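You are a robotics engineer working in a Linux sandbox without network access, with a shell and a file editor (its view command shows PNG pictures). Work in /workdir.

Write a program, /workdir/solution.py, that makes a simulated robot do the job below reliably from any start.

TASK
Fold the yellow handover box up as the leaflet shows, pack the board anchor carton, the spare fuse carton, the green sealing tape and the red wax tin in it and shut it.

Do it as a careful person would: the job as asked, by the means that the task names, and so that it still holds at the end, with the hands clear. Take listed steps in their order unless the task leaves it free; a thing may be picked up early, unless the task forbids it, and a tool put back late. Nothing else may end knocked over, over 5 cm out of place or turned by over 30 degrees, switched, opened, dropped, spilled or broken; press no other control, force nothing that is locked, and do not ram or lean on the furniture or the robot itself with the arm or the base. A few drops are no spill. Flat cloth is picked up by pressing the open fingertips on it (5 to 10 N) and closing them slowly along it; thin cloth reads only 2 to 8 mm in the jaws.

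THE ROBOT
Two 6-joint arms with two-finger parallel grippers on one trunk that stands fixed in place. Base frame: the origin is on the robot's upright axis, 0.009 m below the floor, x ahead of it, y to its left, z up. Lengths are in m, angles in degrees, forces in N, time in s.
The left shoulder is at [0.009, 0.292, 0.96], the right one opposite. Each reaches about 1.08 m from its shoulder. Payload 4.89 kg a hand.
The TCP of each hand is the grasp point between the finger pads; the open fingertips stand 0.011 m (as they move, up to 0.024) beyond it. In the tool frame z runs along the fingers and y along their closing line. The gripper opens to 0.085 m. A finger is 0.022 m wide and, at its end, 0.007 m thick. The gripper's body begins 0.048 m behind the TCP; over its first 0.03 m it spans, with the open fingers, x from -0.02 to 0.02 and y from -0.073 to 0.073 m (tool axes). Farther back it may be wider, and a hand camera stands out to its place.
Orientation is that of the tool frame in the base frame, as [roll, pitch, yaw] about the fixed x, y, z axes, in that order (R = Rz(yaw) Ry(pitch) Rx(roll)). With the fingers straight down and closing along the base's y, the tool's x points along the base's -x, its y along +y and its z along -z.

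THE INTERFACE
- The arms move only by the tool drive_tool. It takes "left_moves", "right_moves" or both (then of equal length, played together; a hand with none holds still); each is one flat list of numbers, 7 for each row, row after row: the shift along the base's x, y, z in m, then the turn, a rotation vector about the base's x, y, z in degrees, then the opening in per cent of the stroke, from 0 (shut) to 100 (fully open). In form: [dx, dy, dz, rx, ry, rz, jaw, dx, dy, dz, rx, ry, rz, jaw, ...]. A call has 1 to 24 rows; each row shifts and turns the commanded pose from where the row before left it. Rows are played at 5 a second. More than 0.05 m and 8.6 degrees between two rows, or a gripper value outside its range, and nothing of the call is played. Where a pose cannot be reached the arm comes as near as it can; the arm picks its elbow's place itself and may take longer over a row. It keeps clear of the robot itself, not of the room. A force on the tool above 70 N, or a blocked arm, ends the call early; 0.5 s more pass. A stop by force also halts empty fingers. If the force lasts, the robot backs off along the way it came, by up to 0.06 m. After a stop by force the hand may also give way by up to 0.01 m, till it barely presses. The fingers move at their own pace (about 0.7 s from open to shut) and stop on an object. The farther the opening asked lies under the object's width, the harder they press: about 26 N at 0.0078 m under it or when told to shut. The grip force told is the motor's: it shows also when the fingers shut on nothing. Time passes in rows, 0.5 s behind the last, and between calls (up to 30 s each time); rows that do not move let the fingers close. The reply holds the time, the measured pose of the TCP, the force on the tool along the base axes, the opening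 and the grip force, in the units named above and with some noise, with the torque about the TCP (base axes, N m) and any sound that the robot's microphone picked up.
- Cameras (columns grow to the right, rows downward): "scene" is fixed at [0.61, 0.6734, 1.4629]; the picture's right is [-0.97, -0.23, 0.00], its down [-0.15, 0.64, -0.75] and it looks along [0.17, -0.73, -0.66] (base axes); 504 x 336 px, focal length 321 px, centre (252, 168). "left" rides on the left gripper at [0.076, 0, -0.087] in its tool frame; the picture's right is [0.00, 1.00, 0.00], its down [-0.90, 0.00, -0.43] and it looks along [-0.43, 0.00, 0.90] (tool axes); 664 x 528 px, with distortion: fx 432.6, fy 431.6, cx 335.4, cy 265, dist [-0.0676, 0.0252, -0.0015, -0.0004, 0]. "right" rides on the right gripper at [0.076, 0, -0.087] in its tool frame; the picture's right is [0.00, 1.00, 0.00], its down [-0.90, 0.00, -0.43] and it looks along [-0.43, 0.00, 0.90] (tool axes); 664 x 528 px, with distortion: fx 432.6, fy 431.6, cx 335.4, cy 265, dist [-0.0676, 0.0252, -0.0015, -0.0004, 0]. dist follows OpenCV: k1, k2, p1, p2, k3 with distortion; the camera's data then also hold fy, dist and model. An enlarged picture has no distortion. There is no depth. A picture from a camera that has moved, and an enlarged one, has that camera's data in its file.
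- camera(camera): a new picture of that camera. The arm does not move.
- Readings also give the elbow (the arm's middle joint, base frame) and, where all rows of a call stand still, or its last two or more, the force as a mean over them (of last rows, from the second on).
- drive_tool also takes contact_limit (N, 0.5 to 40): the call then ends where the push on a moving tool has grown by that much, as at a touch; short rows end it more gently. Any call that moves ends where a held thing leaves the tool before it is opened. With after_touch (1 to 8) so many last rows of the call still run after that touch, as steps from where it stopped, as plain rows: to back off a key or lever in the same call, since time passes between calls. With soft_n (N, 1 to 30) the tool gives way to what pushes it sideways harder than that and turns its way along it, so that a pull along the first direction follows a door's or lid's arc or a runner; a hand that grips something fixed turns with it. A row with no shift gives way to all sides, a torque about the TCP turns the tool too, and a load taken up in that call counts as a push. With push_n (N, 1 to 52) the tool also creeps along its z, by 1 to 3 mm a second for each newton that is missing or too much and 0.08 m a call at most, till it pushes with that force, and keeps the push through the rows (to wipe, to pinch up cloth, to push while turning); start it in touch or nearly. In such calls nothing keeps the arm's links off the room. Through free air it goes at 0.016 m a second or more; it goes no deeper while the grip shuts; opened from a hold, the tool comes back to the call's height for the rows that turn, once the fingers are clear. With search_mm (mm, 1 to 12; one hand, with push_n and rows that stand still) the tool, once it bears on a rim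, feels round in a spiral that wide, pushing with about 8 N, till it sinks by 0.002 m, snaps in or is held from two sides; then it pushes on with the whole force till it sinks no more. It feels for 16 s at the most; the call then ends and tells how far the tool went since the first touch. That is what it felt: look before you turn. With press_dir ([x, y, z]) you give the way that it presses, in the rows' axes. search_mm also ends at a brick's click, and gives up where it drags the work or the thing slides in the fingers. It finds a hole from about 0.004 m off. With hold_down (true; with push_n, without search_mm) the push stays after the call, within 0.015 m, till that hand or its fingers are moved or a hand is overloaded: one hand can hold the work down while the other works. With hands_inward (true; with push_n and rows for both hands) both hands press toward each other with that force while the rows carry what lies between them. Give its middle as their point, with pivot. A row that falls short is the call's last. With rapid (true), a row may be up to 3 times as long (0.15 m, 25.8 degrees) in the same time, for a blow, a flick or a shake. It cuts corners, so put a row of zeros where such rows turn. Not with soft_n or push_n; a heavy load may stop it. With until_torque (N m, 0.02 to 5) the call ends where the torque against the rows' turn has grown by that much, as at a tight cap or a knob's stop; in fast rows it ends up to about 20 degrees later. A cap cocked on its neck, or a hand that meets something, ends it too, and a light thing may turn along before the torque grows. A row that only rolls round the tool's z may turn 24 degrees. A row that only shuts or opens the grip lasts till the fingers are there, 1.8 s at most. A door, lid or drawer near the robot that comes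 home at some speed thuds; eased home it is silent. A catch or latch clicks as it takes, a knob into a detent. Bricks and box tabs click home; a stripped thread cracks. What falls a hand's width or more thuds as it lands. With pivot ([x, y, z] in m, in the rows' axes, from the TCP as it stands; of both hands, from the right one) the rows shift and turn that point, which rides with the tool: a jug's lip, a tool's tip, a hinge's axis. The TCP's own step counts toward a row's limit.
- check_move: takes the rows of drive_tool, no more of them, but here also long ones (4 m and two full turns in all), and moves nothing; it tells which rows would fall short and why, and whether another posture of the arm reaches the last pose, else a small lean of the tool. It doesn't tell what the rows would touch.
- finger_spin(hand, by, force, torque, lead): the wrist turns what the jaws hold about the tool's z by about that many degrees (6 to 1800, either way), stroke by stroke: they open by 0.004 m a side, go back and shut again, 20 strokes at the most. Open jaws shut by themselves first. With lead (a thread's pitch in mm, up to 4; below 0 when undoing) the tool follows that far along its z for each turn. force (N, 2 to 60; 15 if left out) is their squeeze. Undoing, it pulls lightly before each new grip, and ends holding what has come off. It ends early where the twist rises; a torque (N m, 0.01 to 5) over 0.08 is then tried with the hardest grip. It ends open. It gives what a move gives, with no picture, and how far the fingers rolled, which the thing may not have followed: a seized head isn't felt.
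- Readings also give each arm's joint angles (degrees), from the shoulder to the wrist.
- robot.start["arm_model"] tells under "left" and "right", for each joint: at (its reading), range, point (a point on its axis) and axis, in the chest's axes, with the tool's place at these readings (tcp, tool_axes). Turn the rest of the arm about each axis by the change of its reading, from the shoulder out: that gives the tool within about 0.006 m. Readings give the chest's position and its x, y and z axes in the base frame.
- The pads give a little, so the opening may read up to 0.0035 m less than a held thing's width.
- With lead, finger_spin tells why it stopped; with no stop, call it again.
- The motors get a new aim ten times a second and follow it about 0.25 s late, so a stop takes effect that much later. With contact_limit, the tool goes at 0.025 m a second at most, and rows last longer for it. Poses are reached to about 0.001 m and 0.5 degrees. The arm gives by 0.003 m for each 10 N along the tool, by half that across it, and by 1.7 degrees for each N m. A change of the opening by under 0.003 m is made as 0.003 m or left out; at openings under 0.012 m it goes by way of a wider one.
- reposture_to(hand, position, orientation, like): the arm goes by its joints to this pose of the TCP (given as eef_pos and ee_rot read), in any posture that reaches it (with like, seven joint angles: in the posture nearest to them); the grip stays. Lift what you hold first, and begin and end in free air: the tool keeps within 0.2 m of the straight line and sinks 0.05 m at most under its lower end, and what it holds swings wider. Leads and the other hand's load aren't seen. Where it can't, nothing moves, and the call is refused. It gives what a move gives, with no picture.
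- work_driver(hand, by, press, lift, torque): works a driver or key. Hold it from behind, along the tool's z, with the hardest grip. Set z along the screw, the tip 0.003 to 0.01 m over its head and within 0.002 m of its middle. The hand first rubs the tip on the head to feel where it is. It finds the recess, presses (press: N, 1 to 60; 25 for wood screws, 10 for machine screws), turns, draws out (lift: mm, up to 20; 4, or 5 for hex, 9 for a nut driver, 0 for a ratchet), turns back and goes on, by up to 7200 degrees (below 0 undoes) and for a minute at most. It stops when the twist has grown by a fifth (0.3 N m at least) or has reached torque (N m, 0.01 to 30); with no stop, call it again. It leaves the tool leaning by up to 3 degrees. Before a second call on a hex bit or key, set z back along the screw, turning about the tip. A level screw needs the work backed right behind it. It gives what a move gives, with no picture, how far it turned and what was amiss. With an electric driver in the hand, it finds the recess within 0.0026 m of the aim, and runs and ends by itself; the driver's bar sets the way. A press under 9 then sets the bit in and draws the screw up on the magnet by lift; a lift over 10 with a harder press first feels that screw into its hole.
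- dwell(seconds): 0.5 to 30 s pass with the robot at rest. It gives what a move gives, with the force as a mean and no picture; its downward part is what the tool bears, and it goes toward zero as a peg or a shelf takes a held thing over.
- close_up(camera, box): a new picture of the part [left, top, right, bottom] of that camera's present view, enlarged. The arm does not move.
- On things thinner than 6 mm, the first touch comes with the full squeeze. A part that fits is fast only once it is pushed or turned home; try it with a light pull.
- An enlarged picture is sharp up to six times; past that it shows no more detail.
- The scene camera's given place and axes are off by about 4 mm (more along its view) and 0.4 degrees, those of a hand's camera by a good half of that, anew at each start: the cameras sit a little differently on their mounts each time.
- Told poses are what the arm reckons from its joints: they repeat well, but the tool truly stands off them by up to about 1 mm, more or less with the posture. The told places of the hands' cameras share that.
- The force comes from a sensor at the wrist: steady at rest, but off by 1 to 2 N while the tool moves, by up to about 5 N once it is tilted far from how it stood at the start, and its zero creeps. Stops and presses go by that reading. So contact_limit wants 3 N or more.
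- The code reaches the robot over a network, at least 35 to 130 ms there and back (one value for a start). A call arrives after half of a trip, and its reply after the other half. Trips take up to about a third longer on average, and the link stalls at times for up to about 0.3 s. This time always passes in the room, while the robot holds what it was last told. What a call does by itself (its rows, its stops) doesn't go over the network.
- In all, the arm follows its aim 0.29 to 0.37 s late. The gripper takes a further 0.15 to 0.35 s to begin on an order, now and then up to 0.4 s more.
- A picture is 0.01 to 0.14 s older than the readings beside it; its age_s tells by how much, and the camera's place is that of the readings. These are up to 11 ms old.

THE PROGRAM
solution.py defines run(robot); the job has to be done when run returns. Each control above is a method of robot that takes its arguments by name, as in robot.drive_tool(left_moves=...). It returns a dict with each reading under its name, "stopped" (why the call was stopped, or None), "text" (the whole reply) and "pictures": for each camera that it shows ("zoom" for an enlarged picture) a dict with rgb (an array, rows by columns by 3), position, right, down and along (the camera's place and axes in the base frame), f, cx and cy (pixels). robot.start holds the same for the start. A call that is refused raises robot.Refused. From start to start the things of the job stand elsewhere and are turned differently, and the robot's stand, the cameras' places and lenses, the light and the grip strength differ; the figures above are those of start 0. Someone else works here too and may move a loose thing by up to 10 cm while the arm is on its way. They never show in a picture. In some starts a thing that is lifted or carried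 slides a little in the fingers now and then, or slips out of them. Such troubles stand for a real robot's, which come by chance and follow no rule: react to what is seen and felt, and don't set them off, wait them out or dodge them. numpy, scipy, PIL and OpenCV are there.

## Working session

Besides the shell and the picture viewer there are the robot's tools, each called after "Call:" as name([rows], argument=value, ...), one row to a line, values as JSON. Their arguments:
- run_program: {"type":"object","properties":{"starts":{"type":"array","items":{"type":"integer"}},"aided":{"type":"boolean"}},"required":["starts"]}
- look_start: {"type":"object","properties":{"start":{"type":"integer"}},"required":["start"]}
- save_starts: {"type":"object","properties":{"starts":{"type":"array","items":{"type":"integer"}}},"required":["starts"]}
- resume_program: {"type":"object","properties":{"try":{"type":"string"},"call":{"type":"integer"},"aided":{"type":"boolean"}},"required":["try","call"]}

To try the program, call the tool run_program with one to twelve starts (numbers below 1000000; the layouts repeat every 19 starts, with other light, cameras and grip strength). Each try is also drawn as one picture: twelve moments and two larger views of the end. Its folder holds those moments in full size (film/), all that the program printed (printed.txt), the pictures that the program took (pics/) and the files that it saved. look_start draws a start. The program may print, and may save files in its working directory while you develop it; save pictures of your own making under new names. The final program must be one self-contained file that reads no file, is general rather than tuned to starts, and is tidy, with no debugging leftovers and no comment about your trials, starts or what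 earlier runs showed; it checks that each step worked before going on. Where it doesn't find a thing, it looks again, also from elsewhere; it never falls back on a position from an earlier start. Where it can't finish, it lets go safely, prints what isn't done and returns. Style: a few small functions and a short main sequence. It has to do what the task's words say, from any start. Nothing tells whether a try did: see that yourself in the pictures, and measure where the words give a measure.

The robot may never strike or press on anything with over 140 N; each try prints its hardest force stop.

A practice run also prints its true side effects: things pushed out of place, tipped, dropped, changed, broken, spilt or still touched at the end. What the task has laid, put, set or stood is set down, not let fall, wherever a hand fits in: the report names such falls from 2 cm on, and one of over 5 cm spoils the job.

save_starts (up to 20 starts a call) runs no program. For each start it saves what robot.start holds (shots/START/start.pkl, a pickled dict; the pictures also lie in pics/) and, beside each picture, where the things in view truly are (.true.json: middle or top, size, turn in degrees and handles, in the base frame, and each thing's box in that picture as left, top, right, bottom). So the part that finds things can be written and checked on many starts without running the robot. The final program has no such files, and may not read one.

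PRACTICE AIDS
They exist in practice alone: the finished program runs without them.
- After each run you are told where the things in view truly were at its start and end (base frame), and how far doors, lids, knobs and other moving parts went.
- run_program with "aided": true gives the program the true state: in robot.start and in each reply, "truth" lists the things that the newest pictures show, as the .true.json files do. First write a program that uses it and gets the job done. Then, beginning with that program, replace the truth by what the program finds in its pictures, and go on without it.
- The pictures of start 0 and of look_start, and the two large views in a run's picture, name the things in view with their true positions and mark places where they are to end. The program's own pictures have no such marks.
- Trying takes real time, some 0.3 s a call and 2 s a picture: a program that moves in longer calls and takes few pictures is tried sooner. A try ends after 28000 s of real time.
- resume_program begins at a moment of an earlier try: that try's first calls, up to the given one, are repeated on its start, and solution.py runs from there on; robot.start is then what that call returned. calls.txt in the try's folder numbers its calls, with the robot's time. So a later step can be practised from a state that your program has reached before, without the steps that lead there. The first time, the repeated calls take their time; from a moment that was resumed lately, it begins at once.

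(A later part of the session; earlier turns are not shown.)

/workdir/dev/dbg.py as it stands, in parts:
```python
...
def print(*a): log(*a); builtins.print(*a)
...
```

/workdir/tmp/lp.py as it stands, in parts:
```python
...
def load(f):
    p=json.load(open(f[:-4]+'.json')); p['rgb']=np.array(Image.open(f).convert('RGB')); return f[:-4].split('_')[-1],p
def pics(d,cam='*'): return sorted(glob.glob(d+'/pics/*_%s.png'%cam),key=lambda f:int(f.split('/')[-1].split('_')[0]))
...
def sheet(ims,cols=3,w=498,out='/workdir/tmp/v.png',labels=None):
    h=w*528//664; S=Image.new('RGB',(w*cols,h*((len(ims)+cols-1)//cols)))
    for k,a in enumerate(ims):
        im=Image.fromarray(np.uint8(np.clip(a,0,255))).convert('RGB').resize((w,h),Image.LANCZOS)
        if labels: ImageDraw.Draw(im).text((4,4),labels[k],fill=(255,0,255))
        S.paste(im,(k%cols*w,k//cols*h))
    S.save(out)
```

```bash
cd /workdir && cat dev/lid.py dev/pack.py dev/shut.py dev/main.py
```

```text
# ---------------------------------------------------------------- the back wall and the lid

HOLDING = pointing(-X, -X, 25)
FLAP_ASIDE = 10


def on_lid(wall, lid, reach, behind=0.0):
    return swing(swing(BACK_HINGE, Y, WALL, wall), Y, reach, wall + lid, behind)


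def on_flap(wall, lid, flap, reach, behind=0.0):
    return swing(on_lid(wall, lid, LID), Y, reach, wall + lid + flap, behind)


def place_tray(rig):
    """bring the lid within reach"""
    tasks = [(["right"], pose((12, 132, 60), HOLDING)), (["right"], pose((40, 41, 60), pointing(-X, -X, 12))),
             (["left"], pose((118, 275, 60), pointing(-X))), (["left"], grip_flap(80, 16, 30))]
    slide_box(rig, tasks, [(-65, -75), (-65, 75), (-40, 290)], [(-105, 376, 95), (150, 310, 140)])


def grip_flap(wall, lid, flap, gap=0, reach=21):
    return pose(on_flap(wall, lid, flap, reach), pointing(-X, Y, 90 - wall - lid - flap, FLAP_ASIDE), gap)


def lead_flap(rig, *stations, reach=21):
    """Takes the gripped flap through sets of angles of back wall, lid and flap, and lets go of it at the last."""
    for start, end in zip(stations, stations[1:]):
        rig.move("left", *[grip_flap(*angles, 0, reach) for angles in np.linspace(start, end, 12)], step=20)
        rig.wait(3)
        if not holds_card(rig, "left"):
            raise Failed("the flap slipped out")
    rig.set_gap("left", 50)
    rig.move("left", grip_flap(*stations[-1], 50, 90))
    rig.known.update(zip(("back", "lid", "flap"), stations[-1]))
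    stand_by(rig, "left")
    let_go(rig, "right")
    look(rig, "back", "lid", "flap")


def raise_back(rig):
    """raise the back wall"""
    hold_down(rig, "right", (35, -30), pointing(-Y, -X, 38))
    take_end(rig, "left", BACK_HINGE, Y, WALL + LID + FLAP, (50,), FLAP_ASIDE)
    rig.move("left", grip_flap(53, 0, 0, reach=40), step=2, contact_limit=7)
    reach = np.linalg.norm(rig.tip("left") - BACK_HINGE) - WALL - LID
    lead_flap(rig, (30, 28, 0), (93, 18, 0), (26, 30, 0), reach=reach + 10)
    expect(rig, 15, 70, "back")


def pin_lid(rig):
    """fold the wings and the flap"""
    def pin(share):
        point = on_lid(share * rig.known["back"], share * rig.known["lid"], 25, -CARD / 2) + (12, 0, 5)
        return pose(point, HOLDING, 85, Y)

    rig.travel("right", pin(1.2))
    free = rig.force("right")
    rig.move("right", *[pin(share) for share in np.linspace(1, 0, 8)], step=5)
    bear_down(rig, "right", free, 51)
    rig.known.update(back=0, lid=0, flap=0)
    stand_by(rig, "left")
    if not fit_box(rig, [take_view(rig, "left")]):
        raise Failed("the lid does not lie flat")


def fold_wings(rig):
    """fold the wings and the flap"""
    for side, where in SIDES.items():
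        fold_panel(rig, Y, (side * WING_X, 275), side * X, 42.5, 175)
        rig.known[f"{where} wing"] = 97
    fold_panel(rig, -X, (0, HALF_Y + WALL + LID), Y, FLAP, 98)
    rig.known.update(back=4, lid=4, flap=52)
    stand_by(rig, "left")
    let_go(rig, "right")
    look(rig, "back", "lid", "flap")


def crease_lid(rig):
    """raise the lid"""
    hold_down(rig, "right", (35, -30), pointing(-Y, -X, 38))
    angles = [rig.known[name] for name in ("back", "lid", "flap")]
    rig.travel("left", grip_flap(*angles, 50, 90))
    rig.move("left", grip_flap(*angles, 40, 23), *[grip_flap(*angles)] * 5, step=10)
    lead_flap(rig, angles, (10, 82, 45), (80, 16, 30), (32, 42, 50))
    expect(rig, 15, 70, "back", "lid")

# ---------------------------------------------------------------- packing

def item_place(rig, item):
    foot, along = rig.items[item.name]
    return rig.local(foot), along @ frame(rig.known)[1]


def room_for_hand(rig, item, axes):
    """How far the open fingers stay from the walls and from the other items, when they stand astride this one."""
    outline = [(x * half, y * (item.width / 2 + 7 + thick), -height) for x in (-1, 0, 1) for y in (-1, 1)
               for height, half, most in ((0, 11, 7), (18, 11, 10), (36, 12, 14), (54, 15, 27)) for thick in (0, most / 2, most)]
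    points = item_place(rig, item)[0] + outline @ axes.T
    gaps = [abs(abs(points[:, :2] / (HALF_X, EAR_Y)).max(axis=1) - 1) * HALF_X - 5]
    for other in set(ITEMS) - {item}:
        foot, along = item_place(rig, other)
        way = abs((points - foot) @ np.column_stack([along, np.cross(Z, along), Z]))
        gaps.append((way - (other.length / 2, other.width / 2, 21)).max(axis=1))
    return np.min(gaps)


def choose_grip(rig, item):
    """The room, the camera's side and the lean of the best grip across the item."""
    foot, along = item_place(rig, item)
    home = toward_shoulder(rig, "right", foot)
    sides = [along, -along] if item.length > item.width else [turn(Z, a) @ home for a in range(-100, 101, 10)]
    grips = []
    for side in sides:
        for lean in (0, 12, 19, 26):
            axes = pointing(side, side, lean)
            room, reach = room_for_hand(rig, item, axes), spare_reach(rig, "right", pose(foot, axes))
            grips.append((4 * min(reach, 12) + 4 * min(room, 8) + 10 * side @ home - abs(lean - 12) / 5, room, side, lean))
    return max(grips, key=lambda grip: grip[0])[1:]


def draw_clear(rig, item):
    """Draws an item that the fingers do not fit round away from the wall, under a fingertip."""
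    foot = item_place(rig, item)[0] * (1, 1, 0)
    across = X if abs(foot[0]) > abs(foot[1]) else Y
    way = (*item.berth, 0) - foot if in_box(foot) else 50 * np.sign(foot @ across) * across
    axes = pointing(-across, toward_shoulder(rig, "right", foot), 10)
    rig.travel("right", pose(foot + 80 * Z, axes))
    rig.move("right", pose(foot + 12 * Z, axes), step=4, contact_limit=4)
    rig.move("right", rig.shifted("right", -2 * Z), rig.shifted("right", way - 2 * Z), step=6)
    let_go(rig, "right")


def in_box(foot):
    return abs(foot[:2]).max() < 78


def pick(rig, item, side, lean):
    """Grips the item just above what it stands on; False if it has moved meanwhile or is not held."""
    axes, wide = pointing(side, side, lean), item.width + 14
    expected = item_place(rig, item)[0]
    rig.travel("right", pose(expected + 75 * Z, axes, 85))
    if not spot_item(rig, take_view(rig, "right"), item):
        return False
    foot = item_place(rig, item)[0]
    if np.linalg.norm(foot - expected) > 12:
        return False
    rig.move("right", pose(foot + 60 * Z, axes, wide))
    rig.move("right", pose((*foot[:2], -3), axes, wide), step=4, contact_limit=4)
    level = rig.tip("right")[2] - 10 * sin(lean)
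    if abs(level - foot[2]) < 6:
        rig.move("right", rig.shifted("right", (2 + finger_length(item.width) - finger_length(wide)) * Z))
        rig.set_gap("right", item.width - 5)
        if holds_item(rig, item):
            return True
        rig.set_gap("right", wide)
    elif level < BOARD + 3:
        rig.items[item.name][0][2] += level - foot[2]
    rig.move("right", rig.shifted("right", 80 * Z))
    return False


def between_fingers(rig, item):
    return -3.6 < rig.gap("right") - item.width < 6


def holds_item(rig, item):
    return between_fingers(rig, item) and rig.reading["right_grip_force"] > 5


def set_down(rig, item, goal):
    """Lowers the item to the goal, past a light brush with the lid if need be, and lets go."""
    for attempt in range(3):
        rig.move("right", (goal[0] - 3 * Z, *goal[1:]), step=4, contact_limit=4)
        if rig.standing("right")[0][2] < goal[0][2] + 3:
            break
    rig.set_gap("right", item.width + 6)
    rig.move("right", rig.shifted("right", 90 * Z))


def place(rig, item, lean):
    """Carries the item low, over the front wall, to its berth; if it slides as it is lifted, it is put back."""
    def at(x, y, height, axes=pointing(-X, -X, max(lean, 12))):
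        return *pose((x, y, height + 2 + 10 * sin(lean)), axes, item.width)[:2], item.width - 5

    if not fit_box(rig, [take_view(rig, "left")], "back", "lid"):
        raise Failed("the box does not look as it should")
    gripped, (x, y, _) = rig.shifted("right"), rig.tip("right")
    low_way = [at(item.berth[0], -185, 42), at(item.berth[0], -150, 70)] if y < -185 else []
    rig.move("right", at(x, y, 42 if low_way else 70, gripped[1]), step=20)
    if not holds_item(rig, item):
        if between_fingers(rig, item):
            set_down(rig, item, gripped)
        return
    for goal in [*low_way, at(*item.berth, 70)]:
        before = rig.tip("right")
        rig.move("right", goal, step=20)
        if not between_fingers(rig, item):
            rig.items[item.name] = rig.world((before + rig.tip("right")) * (0.5, 0.5, 0)), X
            return
    set_down(rig, item, at(*item.berth, CARD))
    rig.items[item.name] = rig.world(np.array([*item.berth, CARD])), X


def pack_item(rig, item):
    for attempt in range(9):
        find_items(rig, [item])
        foot = item_place(rig, item)[0]
        if np.linalg.norm(foot[:2] - item.berth) < 15 or attempt > 4 and in_box(foot):
            return
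        room, side, lean = choose_grip(rig, item)
        if room < -2:
            draw_clear(rig, item)
        elif pick(rig, item, side, lean):
            place(rig, item, lean)
    raise Failed(f"the {item.name} could not be packed")


def pack(rig):
    """pack the spares"""
    for item in ITEMS:
        pack_item(rig, item)

# ---------------------------------------------------------------- shutting

BEHIND_WALL = np.array([0, HALF_Y + CARD / 2, 46])


def behind_lid(lid, away=(0, 0, 0)):
    return straddle(on_lid(90, lid, 45, CARD / 2) + away, BEHIND_WALL + away, 0)


def lid_ajar(rig):
    return 180 - rig.known["back"] - rig.known["lid"]


def bring_lid_over(rig):
    """With the box held by its front wall, pushes the back wall upright and the lid half way over."""
    rig.travel("right", pose((0, -91, 72), pointing(-X, -Y, 35)))
    free = rig.force("right")
    rig.move("right", rig.shifted("right", -15 * Z), step=3)
    bear_down(rig, "right", free, 25)
    span = on_lid(90, 50, 45, 3) - BEHIND_WALL
    tips = [on_lid(*angles, 45, 3) for angles in np.linspace((rig.known["back"], rig.known["lid"]), (90, 50), 5)]
    hover(rig, "left", (-170, 340, 310), pointing(-X, Y, 20))
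    rig.travel("left", straddle(tips[0] + (0, 90, 70), tips[0] + (0, 90, 70) - span, 0))
    rig.move("left", straddle(tips[0] + 30 * Y, tips[0] + 30 * Y - span, 0))
    rig.move("left", *[straddle(tip, tip - span, 0) for tip in tips], step=6)
    rig.move("right", rig.standing("right"), rig.standing("right", (0, -10, 10)), rig.standing("right", (0, -70, 20)))


def tuck_flap(rig, bend):
    """One hand bends the flap in and leads it behind the front wall while the other lowers the lid."""
    def before_flap(lid, flap, off=4):
        return pose(on_flap(90, lid, flap, 21, off), pointing(-X, -Y, 55))

    start = max(90 - lid_ajar(rig), 66)
    rig.travel("right", before_flap(start, 50, 50))
    rig.move("left", behind_lid(start - 8), behind_lid(start), step=3)
    rig.move("right", before_flap(start, 50, 10), step=8)
    rig.move("right", *[before_flap(start, flap) for flap in np.linspace(62, bend, 5)], step=3)
    rig.move("right", *[before_flap(lid, bend) for lid in np.linspace(start, 79.5, 4)], step=4)
    rig.move("left", behind_lid(75), behind_lid(82), step=3)
    rig.move("right", rig.shifted("right", (0, -50, 35)), step=8)
    rig.move("left", *[behind_lid(lid) for lid in (86, 91, 94)], step=3)
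    rig.wait(4)
    rig.move("left", rig.shifted("left", (0, 6, 20)), rig.shifted("left", (0, 120, 100)), step=8)
    rig.known.update(dict.fromkeys(PANELS.keys() - {"floor"}, 90))


def press_home(rig):
    """Presses on the seam of lid and front wall, which seats the flap and the tabs."""
    rig.travel("right", pose((0, -88, 75), pointing(-Y, -X, 8, -3)))
    free = rig.force("right")
    rig.move("right", rig.shifted("right", -17 * Z), step=3)
    bear_down(rig, "right", free, 38)
    rig.wait(4)
    let_go(rig, "right")
    look(rig, "back", "lid")


def shut_lid(rig):
    """shut the lid"""
    look(rig, "back", "lid", "flap")
    wide_open = dict(rig.known)
    for bend in (122, 130, 138):
        if lid_ajar(rig) > 35:
            bring_lid_over(rig)
        else:
            rig.travel("left", behind_lid(80 - lid_ajar(rig), (0, 20, 20)))
        tuck_flap(rig, bend)
        if not looks_right(rig, "back", "lid"):
            rig.known = dict(wide_open)
            look(rig, "back", "lid", "flap")
        elif lid_ajar(rig) < 10:
            press_home(rig)
            if lid_ajar(rig) < 4:
                return
    raise Failed("the lid does not stay shut")

# ---------------------------------------------------------------- the job

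STEPS = (survey, place_blank, raise_sides, turn_ears_in, raise_front, roll_front, lock_front,
         place_tray, raise_back, pin_lid, fold_wings, crease_lid, pack, shut_lid)


def release(rig, hand):
    """Sets down a spare that is still held, and opens the fingers if anything is between them."""
    rig.wait(0.5)
    if hand == "right" and any(holds_item(rig, item) for item in ITEMS):
        rig.move(hand, rig.shifted(hand, -rig.tip(hand)[2] * Z), step=4, contact_limit=4)
    if rig.gap(hand) > 1:
        rig.set_gap(hand, min(rig.gap(hand) + 15, 85))


def withdraw(rig):
    """Takes both hands clear, last the one that holds the box down."""
    for hand in sorted(HANDS, key=lambda each: rig.force(each)[2]):
        for attempt in range(2):
            with suppress(Failed, rig.robot.Refused):
                release(rig, hand)
                let_go(rig, hand)
                stand_by(rig, hand)
                break


def run(robot):
    rig = Rig(robot)
    for number, step in enumerate(STEPS):
        try:
            step(rig)
        except (Failed, robot.Refused) as trouble:
            print(f"Stopped, as {trouble}. Not done:", ", ".join(dict.fromkeys(each.__doc__ for each in STEPS[number:])))
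            withdraw(rig)
            return
    print("The box is folded, packed and shut.")
```

```bash
cd /workdir && cat dev/dbg.py dev/y2.py mk.py ed.py; echo ------; cat tmp/lp.py tmp/replay.py tmp/itemtest.py tmp/sheet.py; ls runs; df -h . | tail -1
```

```text
# ---- development aids ----
import builtins, pickle, os, traceback
def log(*a):
    with open('log.txt','a') as f: builtins.print(*a,file=f)
def print(*a): log(*a); builtins.print(*a)
def _f(v,n=0): return ','.join('%.*f'%(n,x) for x in v)
_AB={'near':'l','far':'r','front':'f','back':'b'}
def _abbr(k):
    return {'front':'fw','back':'bw','flap':'lf','near wing':'llw','far wing':'rlw'}.get(k) or ''.join(_AB.get(w,w[0]) for w in k.split())
class Spy:
    def __init__(s,robot):
        s._r=robot; s.start=robot.start; s.Refused=robot.Refused; s.n=0; s.truth={}; s.fresh=set(); s.rig=None; s.note(robot.start)
    def note(s,r):
        if r.get('truth'):
            s.fresh=set()
            for t in r['truth']:
                k=t['name'].replace('yellow handover box','').strip() or 'box'; s.truth[k]=t; s.fresh.add(k)
    def true_pose(s):
        b=s.truth['box']; A=[];B=[]
        for k,q in (('left side',(-91.5,0)),('right side',(91.5,0)),('back wall',(0,96.5)),('front wall',(0,-96.5))):
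            if k in s.fresh: A.append(q);B.append(np.array(s.truth[k]['pivot'][:2])*1000)
        A=np.array(A+[(0,0)])@(1,1j);B=np.array(B+[np.array(b['centre'][:2])*1000])@(1,1j)
        yaw=np.degrees(np.angle(((B-B.mean())*np.conj(A-A.mean())).sum())) if len(A)>3 else b['yaw']
        c=(B-A*np.exp(1j*np.radians(yaw))).mean()
        return np.array([c.real,c.imag,(sum(b['foot_top_z'])+b['centre'][2])*1000/3-1.4]),yaw
    def ang(s):
        g=s.rig
        if 'box' not in s.truth or g is None: return ''
        c,yaw=s.true_pose()
        return '| %s y%.1f t%d '%(_f(g.local(c),1),yaw-g.known['yaw'],s.truth['box']['tilt'])+s.changed()
    def changed(s):
        old=s.__dict__.setdefault('old',{}); out=[]
        for k,t in sorted(s.truth.items()):
            if 'now' in t and k in s.fresh and abs(t['now']-old.get(k,0))>0.7: old[k]=t['now']; out.append(''.join(w[0] for w in k.split())+'=%.0f'%t['now'])
        for it in ITEMS:
            if it.name in s.fresh and s.rig:
                t=s.truth[it.name]; c=np.array(t['centre'])*1000
                if np.linalg.norm(c-old.get(it.name,c))>1.5: out.append('%s@%s t%s'%(it.name.split()[1],_f(s.rig.local(c)),t.get('tilt'))); old[it.name]=c
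                old.setdefault(it.name,c)
        return ' '.join(out)
    def __getattr__(s,name):
        fn=getattr(s._r,name)
        def call(**kw):
            r=fn(**kw); s.n+=1; s.note(r); g=s.rig
            if g is None: return r
            extra=[l for l in r['text'].split('\n') if l and not l.startswith(('left_','right_','chest','time_s','left joints','right joints'))]
            extra=' | '.join(extra).replace('the force on the tool changed by as much as was asked; the commanded pose now lies on the row\'s line, as far along as the tool got','touch')[:260]
            if name=='drive_tool':
                g.reading=r
                for h in ('left','right'):
                    if h+'_moves' in kw: log(s.n,h[0].upper(),_f(g.tip(h),1),'g%.1f/%.0f'%(g.gap(h),r[h+'_grip_force']),'F',_f(g.force(h),1),s.ang(),extra and '!! '+extra)
            if name=='dwell':
                c=s.changed()
                g.reading=r
                if c or extra or kw['seconds']>1: log(s.n,'wait','FL',_f(g.force('left'),1),'FR',_f(g.force('right'),1),c,extra and '!! '+extra)
            if name=='camera':
                pickle.dump(dict(camera=kw['camera'],picture=r['pictures'][kw['camera']],known=dict(g.known),truth={k:s.truth[k] for k in s.fresh},pose=s.true_pose() if 'box' in s.truth else None),open('v%03d.pkl'%s.n,'wb'))
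            return r
        return call
_fit=fit
def fit(figures,shape,views,spreads):
    q=_fit(figures,shape,views,spreads); s=SPY[0]
    if shape is box_shape:
        e=''
        if 'box' in s.truth: c,yaw=s.true_pose(); e='err %s y%.1f'%(_f((frame(figures)[0]-c)@frame(figures)[1],1),figures['yaw']-yaw)
        T={''.join(w[0] for w in k.split()):t['now'] for k,t in s.truth.items() if 'now' in t}
        log(s.n,'FIT %.2f'%q,_f(frame(figures)[0],1),'%.1f'%figures['yaw'],e,' '.join('%s=%.0f'%(_abbr(k),figures[k])+('/%.0f'%T[_abbr(k)] if _abbr(k) in T else '') for k in PANELS if figures.get(k)))
    return q
SPY=[]
def snap(rig,c=(0,0,30),r=170):
    s=rig.robot
    cam=SC[0] if SC else s._r.camera(camera='scene')['pictures']['scene']
    if not SC: s.n+=1
    SC[:]=[cam]
    d=rig.world(np.array(c,float))/1000-cam['position']; z=d@cam['along']; u=cam['cx']+cam['f']*(d@cam['right'])/z; v=cam['cy']+cam['f']*(d@cam['down'])/z; w=cam['f']*r/1000/z
    s.close_up(camera='scene',box=[int(max(0,u-w)),int(max(0,v-w/1.5)),int(min(504,u+w)),int(min(336,v+w/1.5))]); log(s.n,'snap',s.ang())
SC=[]
def checkpoint(rig,name):
    pickle.dump(dict(n=rig.robot.n,name=name,at=rig.reading['left_eef_pos'],state={k:v for k,v in rig.__dict__.items() if k not in('robot','reading')}),open('cp_%s.pkl'%name,'wb')); log('== checkpoint',name,rig.robot.n,'t=%.0f'%rig.reading['time_s'])
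def begin(robot):
    spy=Spy(robot); SPY[:]=[spy]; cp=None
    if RESUME:
        cp=min(map(pickle.loads,RESUME),key=lambda c:np.linalg.norm(np.subtract(c['at'],robot.start['left_eef_pos']))); spy.n=cp['n']
    rig=Rig(spy); spy.rig=rig
    if cp: rig.__dict__.update(cp['state'])
    return rig,cp and cp['name']
def dev_run(robot,steps):
    rig,done=begin(robot); names=[f.__name__ for f in steps]
    for f in steps[names.index(done)+1 if done in names else 0:]:
        try: f(rig)
        except Exception as e:
            print('FAILED',f.__name__,repr(e)); log(traceback.format_exc()[-600:]); snap(rig,(0,50,30),260); return
        rig.wait(0.5); checkpoint(rig,f.__name__)
    print('DONE')
_best=best_shift
def best_shift(rig,*a):
    s=_best(rig,*a); log('SHIFT',_f(s),'reach',[round(float(max(spare_reach(rig,h,(w[0]+s,*w[1:])) for h in hs))) for hs,w in a[0]],'edge',[round(float(off_table_edge(rig,rig.world(s+(*p,0))))) for p in a[1]]); return s
_spot=spot_item
def spot_item(rig,view,item):
    ok=_spot(rig,view,item); t=rig.robot.truth.get(item.name); e=''
    if ok:
        f,d=rig.items[item.name]; e=_f(rig.local(f))
        if t: e+=' err %s a%.0f'%(_f(f-np.array([*t['centre'][:2],t['foot_top_z'][0]])*1000,1),(np.degrees(np.arctan2(d[1],d[0]))-t['yaw']+90)%180-90)
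    log(rig.robot.n,'ITEM',item.name,ok,e); return ok
def run(robot): dev_run(robot,[survey,place_blank,raise_sides,turn_ears_in,raise_front,roll_front,lock_front,place_tray,raise_back,pin_lid,fold_wings,crease_lid,pack,shut_lid])
#!/usr/bin/env python3
"""mk.py [NNN[,NNN..]:checkpoint] files... -> solution.py"""
import sys,glob,pickle,py_compile
a=sys.argv[1:]; R=[]
if ':' in a[0]:
    rs,c=a.pop(0).split(':')
    for r in rs.split(','):
        d=glob.glob('/workdir/runs/'+(r.replace('/','_start') if '/' in r else r+'_*'))[0]; b=open(d+'/cp_%s.pkl'%c,'rb').read(); R.append(b); print('resume',d.split('/')[-1],pickle.loads(b)['n'])
open('/workdir/solution.py','w').write(''.join(open('/workdir/dev/%s.py'%f).read()+'\n' for f in a)+('RESUME=%r\n'%R if 'dbg' in a else ''))
py_compile.compile('/workdir/solution.py',doraise=True)
def sub(f,a,b,n=1):
    p='/workdir/dev/%s.py'%f; s=open(p).read(); assert s.count(a)>=1,(f,a); assert n==0 or s.count(a)==n,(f,a,s.count(a)); open(p,'w').write(s.replace(a,b))
def fn(f,name,new):
    """replace a top-level function or a method by name"""
    import ast
    p='/workdir/dev/%s.py'%f; s=open(p).read(); L=s.split('\n')
    n=[x for x in ast.walk(ast.parse(s)) if isinstance(x,(ast.FunctionDef,ast.ClassDef)) and x.name==name][0]
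    a,b=n.lineno-1,n.end_lineno
    if not new.strip():
        while b<len(L) and not L[b].strip(): b+=1
        L[a:b]=[]
    else: L[a:b]=new.strip('\n').split('\n')
    open(p,'w').write('\n'.join(L))
------
import sys,json,glob,numpy as np,cv2
from PIL import Image,ImageDraw
def load(f):
    p=json.load(open(f[:-4]+'.json')); p['rgb']=np.array(Image.open(f).convert('RGB')); return f[:-4].split('_')[-1],p
def pics(d,cam='*'): return sorted(glob.glob(d+'/pics/*_%s.png'%cam),key=lambda f:int(f.split('/')[-1].split('_')[0]))
def sol(parts=None):
    g={}; exec(''.join(open('/workdir/dev/%s.py'%f).read()+'\n' for f in open('/workdir/parts').read().split()),g)
    return type('S',(),{k:staticmethod(v) if callable(v) else v for k,v in g.items() if not k.startswith('__')}),g
def sheet(ims,cols=3,w=498,out='/workdir/tmp/v.png',labels=None):
    h=w*528//664; S=Image.new('RGB',(w*cols,h*((len(ims)+cols-1)//cols)))
    for k,a in enumerate(ims):
        im=Image.fromarray(np.uint8(np.clip(a,0,255))).convert('RGB').resize((w,h),Image.LANCZOS)
        if labels: ImageDraw.Draw(im).text((4,4),labels[k],fill=(255,0,255))
        S.paste(im,(k%cols*w,k//cols*h))
    S.save(out)
import sys; sys.path.insert(0,'tmp')
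from lp import *
S,g=sol()
class R: pass
def calibrated(d,z=None):
    P=[f for f in pics(d) if not f.split('/')[-1].startswith('000')]
    k=dict(S.FIRST_GUESS); assert S.spot_blank(k,S.View(*load(P[0])))
    views=[S.View(*load(f)) for f in P[1:8]]
    sp={"x": 15, "y": 15, "yaw": 3, **{(hand, i): 4 if i < 3 else 0.3 for hand in S.HANDS for i in range(6)}}
    S.fit(k,S.box_shape,views,{'z':15,**sp})
    if z: k['z']=z; S.fit(k,S.box_shape,views,sp)
    return k
FOLDED={'far side':89,'near side':89,'far back ear':81,'near back ear':81,'far front ear':90,'near front ear':90,'front':90,'wall top':88,'inner wall':92,'back':32,'lid':42,'flap':50,'far wing':97,'near wing':97}
def show(k): return ' '.join('%s=%.1f'%(n,k[n]) for n in ('x','y','yaw','back','lid','flap'))
def overlay(v,k):
    im=np.array(v.picture['rgb']).copy(); sol=S.box_shape(k); on=v.on_outline(k,sol); px=v.pixels(k,np.vstack(sol)); ms=abs(v.misses(k,sol))
    for p,m in zip(px[on],ms[on]): cv2.circle(im,tuple(int(round(a)) for a in p),2,(0,255,0) if m<2.5 else (255,0,0),-1)
    return im
if __name__=='__main__':
    d='runs/058_start119'; r=R(); r.known={**calibrated(d,736.3),**FOLDED,'x':714,'y':174,'yaw':22}
    _fit=g['fit']
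    def fit(f,*a):
        q=_fit(f,*a); print('  %.2f'%q,show(f)); return q
    g['fit']=fit
    V=lambda n:S.View(*load(d+'/pics/'+n+'.png')); ims=[]
    print(S.fit_box(r,[V('598_left'),V('600_right')],'back','lid','flap')); ims.append(overlay(V('598_left'),r.known))
    print(S.fit_box(r,[V('614_left')],'back','lid')); ims.append(overlay(V('614_left'),r.known))
    print(S.fit_box(r,[V('657_left')],'back','lid'))
    k={**r.known,'back':22,'lid':35.7}; fit(k,S.box_shape,[V('657_left')],{"x": 10, "y": 10, "yaw": 3,'back':5,'lid':5}); ims.append(overlay(V('657_left'),k))
    sheet(ims)
import sys,glob,pickle,numpy as np
from multiprocessing import Pool
src=''.join(open('/workdir/dev/%s.py'%f).read()+'\n' for f in open('/workdir/parts').read().split()); exec(src)
class R(Rig):
    def __init__(s): pass
def one(f):
    v=pickle.load(open(f,'rb'))
    if v['camera']!='right': return []
    cp=f.rsplit('/',1)[0]+'/cp_survey.pkl'
    cps=sorted(glob.glob(f.rsplit('/',1)[0]+'/cp_*.pkl'))
    if not cps: return []
    st=pickle.load(open(cps[0],'rb'))['state']
    if st.get('table_edge') is None: return []
    out=[]; view=View('right',v['picture'])
    for it in ITEMS:
        r=R(); r.known=v['known']; r.table_edge=st['table_edge']; r.items={}
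        t=v['truth'].get(it.name); whole=False
        if t:
            c=np.array([*t['centre'][:2],t['foot_top_z'][0]])*1000; r.items[it.name]=(c.copy(),X)
            px=view.pixels(r.known,c+np.array([(a,b,z) for a in(-35,35) for b in(-35,35) for z in (0,20)]))
            whole=(sample(view.fingers,px,1)<0.5).all()
        ok=spot_item(r,view,it); e=None
        if ok: e=np.linalg.norm(r.items[it.name][0][:2]-c[:2]) if t else 999
        out.append((f[14:],it.name,whole,ok,e,t and bool(in_box(r.local(c)))))
    return out
if __name__=='__main__':
    fs=sorted(sum([glob.glob('/workdir/runs/%s_*/v*.pkl'%a) for a in sys.argv[1:]],[]))
    res=sum(Pool(4).map(one,fs),[])
    for it in ITEMS:
      for inb in (False,True):
        rr=[r for r in res if r[1]==it.name and bool(r[5])==inb]; w=[r for r in rr if r[2]]
        print(it.name,'box' if inb else 'out','whole',len(w),'missed',[r[0][:-4] for r in w if not r[3]][:8],sum(not r[3] for r in w),'err max %.1f'%max([r[4] for r in w if r[3]]+[0]),'bad',[(r[0][:-4],round(r[4])) for r in rr if r[3] and r[4]>9][:6])
import sys,glob
from PIL import Image,ImageDraw
ds=sorted(glob.glob('runs/%s_*'%sys.argv[1])); W,H=332,264; n=len(ds); cols=4
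S=Image.new('RGB',(W*cols,H*((2*n+cols-1)//cols)))
for i,d in enumerate(ds):
    p=sorted(glob.glob(d+'/pics/*_right.png'),key=lambda f:int(f.split('/')[-1].split('_')[0]))
    for j,f in enumerate((p[-4],p[-1])):
        im=Image.open(f).convert('RGB').resize((W,H),Image.LANCZOS); ImageDraw.Draw(im).text((4,4),d.split('start')[1]+' '+f.split('/')[-1],fill=(255,0,255))
        k=2*i+j; S.paste(im,(k%cols*W,k//cols*H))
    print(d,len(p))
S.save('tmp/sheet.png')
002_start7
003_start7
004_start7
005_start7
006_start7
007_start7
008_start7
009_start7
010_start7
011_start7
012_start7
013_start7
014_start7
015_start7
016_start7
017_start7
018_start7
019_start7
020_start7
021_start7
022_start7
023_start7
024_start7
025_start7
026_start7
027_start7
028_start7
029_start7
030_start7
031_start7
032_start7
033_start7
034_start7
036_start0
036_start12
036_start14
036_start15
036_start2
036_start5
037_start14
037_start7
038_start5
038_start7
039_start7
040_start7
041_start0
041_start1
041_start12
041_start3
041_start9
042_start0
042_start10
042_start4
042_start9
043_start9
044_start0
044_start10
044_start9
045_start0
046_start0
047_start10
047_start11
047_start3
047_start6
047_start8
047_start9
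048_start10
049_start1
049_start12
049_start13
049_start14
049_start15
049_start16
049_start17
049_start18
049_start2
049_start4
049_start5
049_start7
050_start7
051_start22
051_start24
051_start28
051_start31
051_start33
051_start35
052_start100
052_start101
052_start102
052_start103
052_start104
052_start105
052_start106
052_start107
052_start108
052_start109
053_start7
054_start22
055_start22
056_start22
057_start22
058_start110
058_start111
058_start112
058_start113
058_start114
058_start115
058_start116
058_start117
058_start118
058_start119
058_start120
058_start121
/dev/vda        252G  5.6G   76G   7% /
```

```bash
cd /workdir && cat > tmp/cast.py <<'E'
import sys; sys.path.insert(0,'tmp')
from lp import *
ds=sorted(glob.glob('runs/05[28]_*')+glob.glob('runs/04[79]_*')+glob.glob('runs/051_*'))
for d in ds:
    out=[]
    for cam in ('left','right'):
        P=pics(d,cam); c=[]
        for f in P:
            a=np.array(Image.open(f).convert('RGB')).astype(float)
            if a.shape[0]!=528: continue
            m=np.median(np.vstack([a[470:520,10:90].reshape(-1,3),a[470:520,-90:-10].reshape(-1,3)]),axis=0); c.append([m[1],m[0]/m[1],m[2]/m[1]])
        c=np.array(c); out.append('%s n%d G %.0f-%.0f r %.2f (%.2f-%.2f) b %.2f (%.2f-%.2f)'%(cam[0],len(c),c[:,0].min(),c[:,0].max(),np.median(c[:,1]),c[:,1].min(),c[:,1].max(),np.median(c[:,2]),c[:,2].min(),c[:,2].max()))
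    print(d[5:],' | '.join(out))
E
python3 tmp/cast.py; ls shots | head -80 | tr '\n' ' '; ls shots/200 shots/200/pics
```

```text
047_start10 l n34 G 20-63 r 1.05 (1.03-1.15) b 0.90 (0.75-0.94) | r n37 G 18-62 r 1.00 (0.98-1.06) b 0.92 (0.78-0.95)
047_start11 l n30 G 16-38 r 1.15 (1.12-1.31) b 0.84 (0.69-0.86) | r n33 G 23-58 r 1.11 (1.07-1.26) b 0.88 (0.74-0.93)
047_start3 l n28 G 22-61 r 1.04 (1.02-1.18) b 0.96 (0.82-0.98) | r n41 G 28-73 r 1.05 (1.03-1.23) b 0.94 (0.70-0.97)
047_start6 l n30 G 14-49 r 0.94 (0.91-1.07) b 0.97 (0.79-1.00) | r n33 G 17-66 r 1.00 (0.98-1.18) b 0.95 (0.71-0.98)
047_start8 l n25 G 21-48 r 1.14 (1.06-1.19) b 0.90 (0.81-0.94) | r n30 G 19-52 r 1.13 (1.06-1.26) b 0.90 (0.74-0.94)
047_start9 l n28 G 18-42 r 1.12 (1.05-1.22) b 0.81 (0.72-0.88) | r n43 G 23-62 r 1.09 (1.07-1.22) b 0.85 (0.74-0.89)
049_start1 l n27 G 24-57 r 1.06 (1.00-1.11) b 0.90 (0.81-0.96) | r n34 G 26-70 r 1.00 (0.96-1.04) b 0.97 (0.89-1.00)
049_start12 l n21 G 20-45 r 1.09 (1.06-1.25) b 0.84 (0.75-0.89) | r n16 G 17-47 r 1.03 (1.02-1.18) b 0.91 (0.71-0.94)
049_start13 l n25 G 23-63 r 1.17 (1.14-1.35) b 0.87 (0.70-0.88) | r n30 G 31-81 r 1.00 (0.97-1.13) b 0.94 (0.77-0.96)
049_start14 l n18 G 14-53 r 1.03 (1.02-1.14) b 0.91 (0.71-0.93) | r n15 G 14-46 r 0.95 (0.92-1.07) b 0.93 (0.79-0.96)
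049_start15 l n29 G 17-53 r 1.03 (1.00-1.18) b 0.95 (0.82-0.97) | r n33 G 20-55 r 1.08 (1.05-1.20) b 0.92 (0.75-0.95)
049_start16 l n29 G 16-46 r 1.04 (1.02-1.19) b 0.94 (0.81-0.97) | r n32 G 23-64 r 1.09 (1.06-1.22) b 0.93 (0.74-0.95)
049_start17 l n26 G 28-64 r 1.00 (0.98-1.11) b 0.89 (0.75-0.91) | r n33 G 24-68 r 1.08 (1.06-1.21) b 0.87 (0.71-0.90)
049_start18 l n28 G 25-55 r 1.05 (1.02-1.12) b 0.89 (0.76-0.91) | r n31 G 25-66 r 1.06 (1.04-1.20) b 0.91 (0.80-0.94)
049_start2 l n29 G 14-58 r 1.06 (1.03-1.21) b 0.87 (0.64-0.91) | r n32 G 17-69 r 1.05 (1.03-1.24) b 0.88 (0.65-0.90)
049_start4 l n28 G 21-64 r 1.00 (1.00-1.14) b 0.93 (0.81-0.97) | r n33 G 21-58 r 1.02 (1.00-1.14) b 0.91 (0.81-0.93)
049_start5 l n28 G 17-52 r 1.09 (1.05-1.24) b 0.87 (0.71-0.91) | r n32 G 22-68 r 1.05 (1.02-1.18) b 0.92 (0.73-0.93)
049_start7 l n27 G 17-55 r 1.00 (0.95-1.06) b 0.96 (0.82-1.00) | r n33 G 21-57 r 1.00 (0.96-1.10) b 1.00 (0.81-1.00)
051_start22 l n27 G 23-58 r 1.11 (1.07-1.22) b 0.86 (0.74-0.89) | r n32 G 17-57 r 1.09 (1.07-1.29) b 0.86 (0.58-0.89)
051_start24 l n29 G 20-48 r 1.10 (1.07-1.17) b 0.93 (0.89-0.95) | r n33 G 29-57 r 1.08 (1.04-1.12) b 0.96 (0.88-0.98)
051_start28 l n30 G 16-40 r 1.10 (1.05-1.19) b 0.86 (0.72-0.90) | r n33 G 25-77 r 0.98 (0.96-1.04) b 0.95 (0.84-0.96)
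051_start31 l n28 G 23-64 r 1.15 (1.11-1.26) b 0.86 (0.74-0.89) | r n31 G 28-82 r 1.07 (1.06-1.21) b 0.90 (0.75-0.93)
051_start33 l n26 G 29-59 r 1.02 (1.01-1.10) b 0.97 (0.86-0.98) | r n31 G 29-60 r 1.02 (0.98-1.17) b 0.98 (0.77-1.00)
051_start35 l n29 G 19-52 r 1.07 (1.05-1.21) b 1.00 (0.79-1.00) | r n32 G 24-70 r 1.00 (0.98-1.12) b 1.02 (0.83-1.04)
052_start100 l n28 G 22-48 r 1.04 (1.02-1.14) b 0.94 (0.86-0.97) | r n32 G 22-52 r 1.04 (1.02-1.14) b 0.92 (0.77-0.94)
052_start101 l n29 G 20-54 r 1.13 (1.07-1.25) b 0.89 (0.75-0.93) | r n32 G 18-57 r 1.02 (1.00-1.21) b 0.94 (0.63-0.96)
052_start102 l n26 G 22-64 r 1.10 (1.07-1.23) b 0.95 (0.82-0.98) | r n29 G 24-61 r 1.10 (1.07-1.21) b 0.93 (0.75-0.96)
052_start103 l n26 G 25-48 r 1.15 (1.09-1.24) b 0.85 (0.76-0.90) | r n31 G 23-70 r 1.10 (1.04-1.22) b 0.92 (0.74-0.96)
052_start104 l n29 G 22-58 r 1.05 (1.02-1.18) b 1.00 (0.89-1.03) | r n32 G 34-93 r 1.13 (1.08-1.23) b 0.97 (0.83-0.99)
052_start105 l n29 G 16-35 r 1.00 (0.95-1.10) b 0.96 (0.85-1.05) | r n34 G 25-46 r 1.07 (1.04-1.12) b 0.90 (0.83-0.93)
052_start106 l n28 G 19-42 r 1.13 (1.10-1.21) b 0.85 (0.74-0.88) | r n31 G 25-47 r 1.09 (1.04-1.12) b 0.84 (0.76-0.87)
052_start107 l n28 G 20-51 r 1.15 (1.12-1.25) b 0.82 (0.70-0.84) | r n31 G 17-58 r 1.10 (1.09-1.24) b 0.86 (0.59-0.88)
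052_start108 l n25 G 18-60 r 1.06 (1.04-1.22) b 0.94 (0.78-0.96) | r n32 G 16-52 r 1.07 (1.04-1.25) b 0.93 (0.75-0.96)
052_start109 l n26 G 15-35 r 1.16 (1.11-1.33) b 0.86 (0.73-0.89) | r n31 G 20-44 r 1.12 (1.05-1.27) b 0.88 (0.59-0.93)
058_start110 l n29 G 19-54 r 0.96 (0.93-1.05) b 1.07 (0.89-1.09) | r n33 G 21-64 r 1.00 (0.98-1.14) b 1.05 (0.81-1.07)
058_start111 l n30 G 19-48 r 1.06 (1.03-1.16) b 0.91 (0.74-0.93) | r n34 G 27-72 r 1.04 (1.01-1.15) b 0.92 (0.78-0.94)
058_start112 l n20 G 26-63 r 1.07 (1.03-1.19) b 0.92 (0.77-0.94) | r n36 G 30-79 r 1.18 (1.15-1.33) b 0.86 (0.70-0.89)
058_start113 l n28 G 18-49 r 0.97 (0.94-1.06) b 1.01 (0.89-1.04) | r n31 G 21-68 r 1.12 (1.10-1.29) b 0.91 (0.71-0.96)
058_start114 l n25 G 22-71 r 1.15 (1.12-1.27) b 0.86 (0.77-0.90) | r n33 G 26-78 r 1.07 (1.04-1.19) b 0.90 (0.77-0.95)
058_start115 l n29 G 20-40 r 1.13 (1.00-1.17) b 0.82 (0.74-0.91) | r n38 G 27-60 r 1.12 (1.03-1.22) b 0.89 (0.70-0.93)
058_start116 l n29 G 16-39 r 1.10 (1.08-1.25) b 0.90 (0.75-0.94) | r n32 G 20-45 r 1.03 (1.00-1.15) b 0.95 (0.80-0.97)
058_start117 l n27 G 19-58 r 1.21 (1.17-1.37) b 0.83 (0.68-0.86) | r n30 G 24-63 r 1.11 (1.09-1.30) b 0.86 (0.67-0.92)
058_start118 l n28 G 17-41 r 1.05 (1.02-1.12) b 0.95 (0.88-0.97) | r n31 G 24-45 r 1.05 (1.00-1.09) b 0.98 (0.88-1.00)
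058_start119 l n23 G 23-56 r 1.07 (1.04-1.13) b 0.94 (0.87-0.97) | r n24 G 23-51 r 1.04 (1.02-1.13) b 0.95 (0.83-0.98)
058_start120 l n28 G 19-48 r 1.10 (1.06-1.21) b 0.88 (0.74-0.92) | r n31 G 17-57 r 1.05 (1.02-1.24) b 0.90 (0.71-0.94)
058_start121 l n26 G 22-65 r 1.06 (1.02-1.18) b 0.93 (0.77-0.97) | r n29 G 21-61 r 1.02 (0.98-1.14) b 0.95 (0.76-0.98)
0 1 10 11 12 13 14 15 16 17 18 19 2 20 200 201 202 203 204 205 206 207 208 209 21 210 211 212 213 214 215 216 217 218 219 22 23 24 25 26 27 28 29 3 30 31 32 33 34 35 36 37 4 5 6 7 8 9 shots/200:
pics
start.pkl

shots/200/pics:
000_left.json
000_left.png
000_left.true.json
000_right.json
000_right.png
000_right.true.json
000_scene.json
000_scene.png
000_scene.true.json
```

```bash
cd /workdir && python3 - <<'E'
import sys; sys.path.insert(0,'tmp')
from lp import *
P=pics('runs/058_start112','right'); print([p.split('/')[-1] for p in P])
Q=pics('runs/058_start119','right')
sheet([load(f)[1]['rgb'] for f in (P[0],P[4],P[5],Q[0],Q[4],Q[-1])])
E
```

```text
['000_right.png', '011_right.png', '017_right.png', '022_right.png', '058_right.png', '063_right.png', '068_right.png', '073_right.png', '077_right.png', '082_right.png', '087_right.png', '097_right.png', '119_right.png', '218_right.png', '230_right.png', '262_right.png', '273_right.png', '366_right.png', '385_right.png', '437_right.png', '567_right.png', '602_right.png', '606_right.png', '610_right.png', '630_right.png', '634_right.png', '638_right.png', '642_right.png', '646_right.png', '650_right.png', '654_right.png', '658_right.png', '663_right.png', '667_right.png', '671_right.png', '675_right.png']
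```

View /workdir/tmp/v.png

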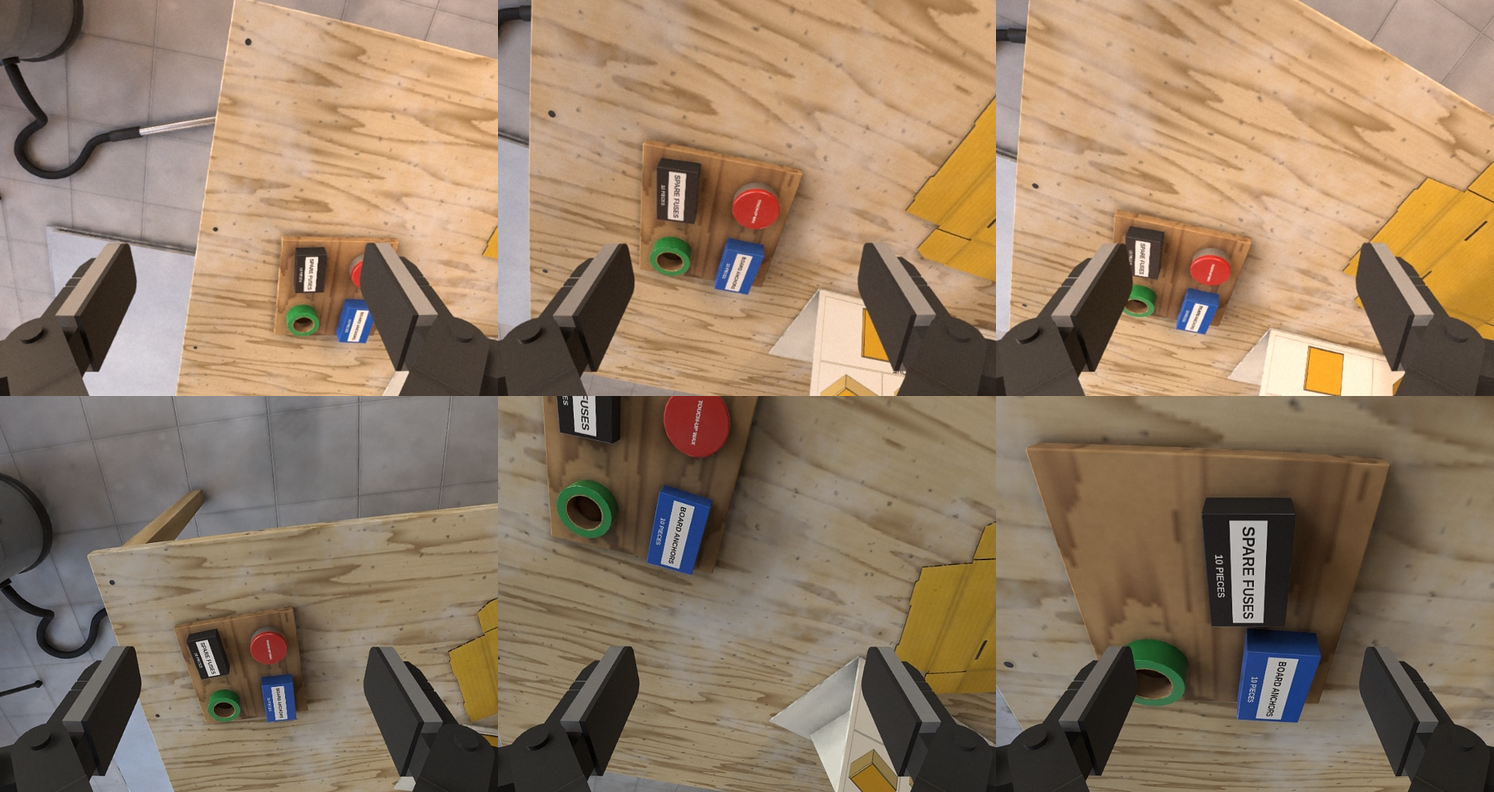

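```bash
cd /workdir && cat > tmp/cast.py <<'E'
import sys; sys.path.insert(0,'tmp')
from lp import *
ds=sorted(glob.glob('runs/05[28]_*')+glob.glob('runs/04[79]_*')+glob.glob('runs/051_*'))
for d in ds:
    out=[]
    for cam in ('left','right'):
        P=pics(d,cam); c=[]
        for f in P[:1]+P[1::2]:
            a=np.array(Image.open(f).convert('RGB')).astype(float)
            if a.shape[0]!=528: continue
            m=np.mean(np.vstack([a[470:520,10:90].reshape(-1,3),a[470:520,-90:-10].reshape(-1,3)]),axis=0); c.append([m[1],m[0]/m[1],m[2]/m[1]])
        c=np.array(c); out.append('%s G %.0f r %.2f/%.2f b %.2f/%.2f'%(cam[0],c[0,0],c[0,1],np.median(c[:,1]),c[0,2],np.median(c[:,2])))
    print(d[5:],' | '.join(out))
E
python3 tmp/cast.py
```

```text
047_start10 l G 47 r 1.06/1.06 b 0.89/0.89 | r G 54 r 1.01/1.01 b 0.92/0.93
047_start11 l G 29 r 1.16/1.16 b 0.84/0.84 | r G 47 r 1.12/1.11 b 0.87/0.88
047_start3 l G 49 r 1.04/1.04 b 0.95/0.95 | r G 57 r 1.04/1.04 b 0.94/0.94
047_start6 l G 37 r 0.94/0.94 b 0.95/0.96 | r G 47 r 1.00/1.00 b 0.95/0.95
047_start8 l G 45 r 1.07/1.11 b 0.93/0.92 | r G 38 r 1.09/1.11 b 0.91/0.91
047_start9 l G 39 r 1.09/1.12 b 0.85/0.82 | r G 47 r 1.10/1.10 b 0.84/0.84
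049_start1 l G 59 r 0.99/1.03 b 0.96/0.92 | r G 53 r 0.97/0.99 b 0.98/0.97
049_start12 l G 24 r 1.14/1.09 b 0.81/0.85 | r G 39 r 1.05/1.04 b 0.89/0.90
049_start13 l G 44 r 1.17/1.17 b 0.86/0.86 | r G 82 r 0.98/0.99 b 0.95/0.94
049_start14 l G 38 r 1.04/1.04 b 0.89/0.89 | r G 49 r 0.95/0.94 b 0.92/0.93
049_start15 l G 36 r 1.05/1.03 b 0.93/0.94 | r G 44 r 1.07/1.07 b 0.91/0.92
049_start16 l G 34 r 1.04/1.04 b 0.95/0.94 | r G 51 r 1.08/1.09 b 0.93/0.92
049_start17 l G 53 r 1.01/1.01 b 0.90/0.89 | r G 57 r 1.08/1.09 b 0.87/0.86
049_start18 l G 38 r 1.07/1.05 b 0.87/0.89 | r G 51 r 1.07/1.06 b 0.90/0.90
049_start2 l G 35 r 1.06/1.06 b 0.87/0.87 | r G 53 r 1.05/1.05 b 0.88/0.88
049_start4 l G 37 r 1.00/1.01 b 0.93/0.93 | r G 49 r 1.03/1.03 b 0.91/0.91
049_start5 l G 37 r 1.08/1.08 b 0.87/0.86 | r G 53 r 1.06/1.04 b 0.91/0.92
049_start7 l G 28 r 0.98/0.98 b 0.98/0.97 | r G 42 r 0.98/0.98 b 1.00/1.00
051_start22 l G 38 r 1.11/1.11 b 0.85/0.85 | r G 39 r 1.11/1.10 b 0.85/0.86
051_start24 l G 29 r 1.12/1.10 b 0.90/0.92 | r G 48 r 1.07/1.08 b 0.96/0.95
051_start28 l G 31 r 1.06/1.08 b 0.88/0.87 | r G 59 r 0.98/0.98 b 0.93/0.94
051_start31 l G 45 r 1.14/1.14 b 0.85/0.86 | r G 62 r 1.09/1.07 b 0.89/0.90
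051_start33 l G 54 r 1.02/1.02 b 0.98/0.97 | r G 47 r 1.02/1.02 b 0.98/0.98
051_start35 l G 38 r 1.07/1.07 b 0.98/0.98 | r G 57 r 1.00/1.00 b 1.02/1.02
052_start100 l G 35 r 1.05/1.04 b 0.94/0.94 | r G 35 r 1.05/1.04 b 0.92/0.93
052_start101 l G 27 r 1.13/1.12 b 0.90/0.90 | r G 48 r 1.02/1.02 b 0.94/0.94
052_start102 l G 40 r 1.09/1.09 b 0.94/0.94 | r G 42 r 1.09/1.09 b 0.94/0.94
052_start103 l G 57 r 1.10/1.13 b 0.89/0.86 | r G 55 r 1.08/1.10 b 0.92/0.91
052_start104 l G 49 r 1.03/1.05 b 1.01/0.99 | r G 68 r 1.10/1.13 b 0.97/0.96
052_start105 l G 26 r 1.02/1.01 b 0.97/0.96 | r G 31 r 1.08/1.07 b 0.90/0.91
052_start106 l G 24 r 1.16/1.12 b 0.83/0.85 | r G 34 r 1.11/1.09 b 0.83/0.85
052_start107 l G 40 r 1.17/1.16 b 0.80/0.82 | r G 54 r 1.11/1.10 b 0.86/0.86
052_start108 l G 45 r 1.06/1.05 b 0.93/0.93 | r G 45 r 1.06/1.06 b 0.93/0.94
052_start109 l G 32 r 1.15/1.16 b 0.87/0.87 | r G 32 r 1.11/1.11 b 0.88/0.88
058_start110 l G 38 r 0.95/0.95 b 1.07/1.07 | r G 57 r 0.99/0.99 b 1.04/1.05
058_start111 l G 34 r 1.06/1.06 b 0.91/0.91 | r G 53 r 1.04/1.04 b 0.92/0.93
058_start112 l G 49 r 1.06/1.06 b 0.92/0.92 | r G 69 r 1.18/1.18 b 0.86/0.86
058_start113 l G 44 r 0.96/0.96 b 1.01/1.01 | r G 51 r 1.13/1.12 b 0.90/0.91
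058_start114 l G 63 r 1.13/1.15 b 0.87/0.87 | r G 66 r 1.07/1.07 b 0.90/0.90
058_start115 l G 39 r 1.07/1.12 b 0.90/0.83 | r G 53 r 1.11/1.13 b 0.87/0.87
058_start116 l G 25 r 1.11/1.11 b 0.89/0.88 | r G 34 r 1.02/1.03 b 0.94/0.94
058_start117 l G 39 r 1.21/1.20 b 0.82/0.82 | r G 52 r 1.12/1.11 b 0.85/0.86
058_start118 l G 34 r 1.05/1.05 b 0.94/0.93 | r G 37 r 1.05/1.04 b 0.97/0.98
058_start119 l G 37 r 1.07/1.06 b 0.95/0.94 | r G 42 r 1.04/1.04 b 0.94/0.95
058_start120 l G 39 r 1.10/1.09 b 0.86/0.86 | r G 43 r 1.06/1.05 b 0.90/0.90
058_start121 l G 31 r 1.05/1.06 b 0.94/0.93 | r G 39 r 1.01/1.01 b 0.95/0.96
```

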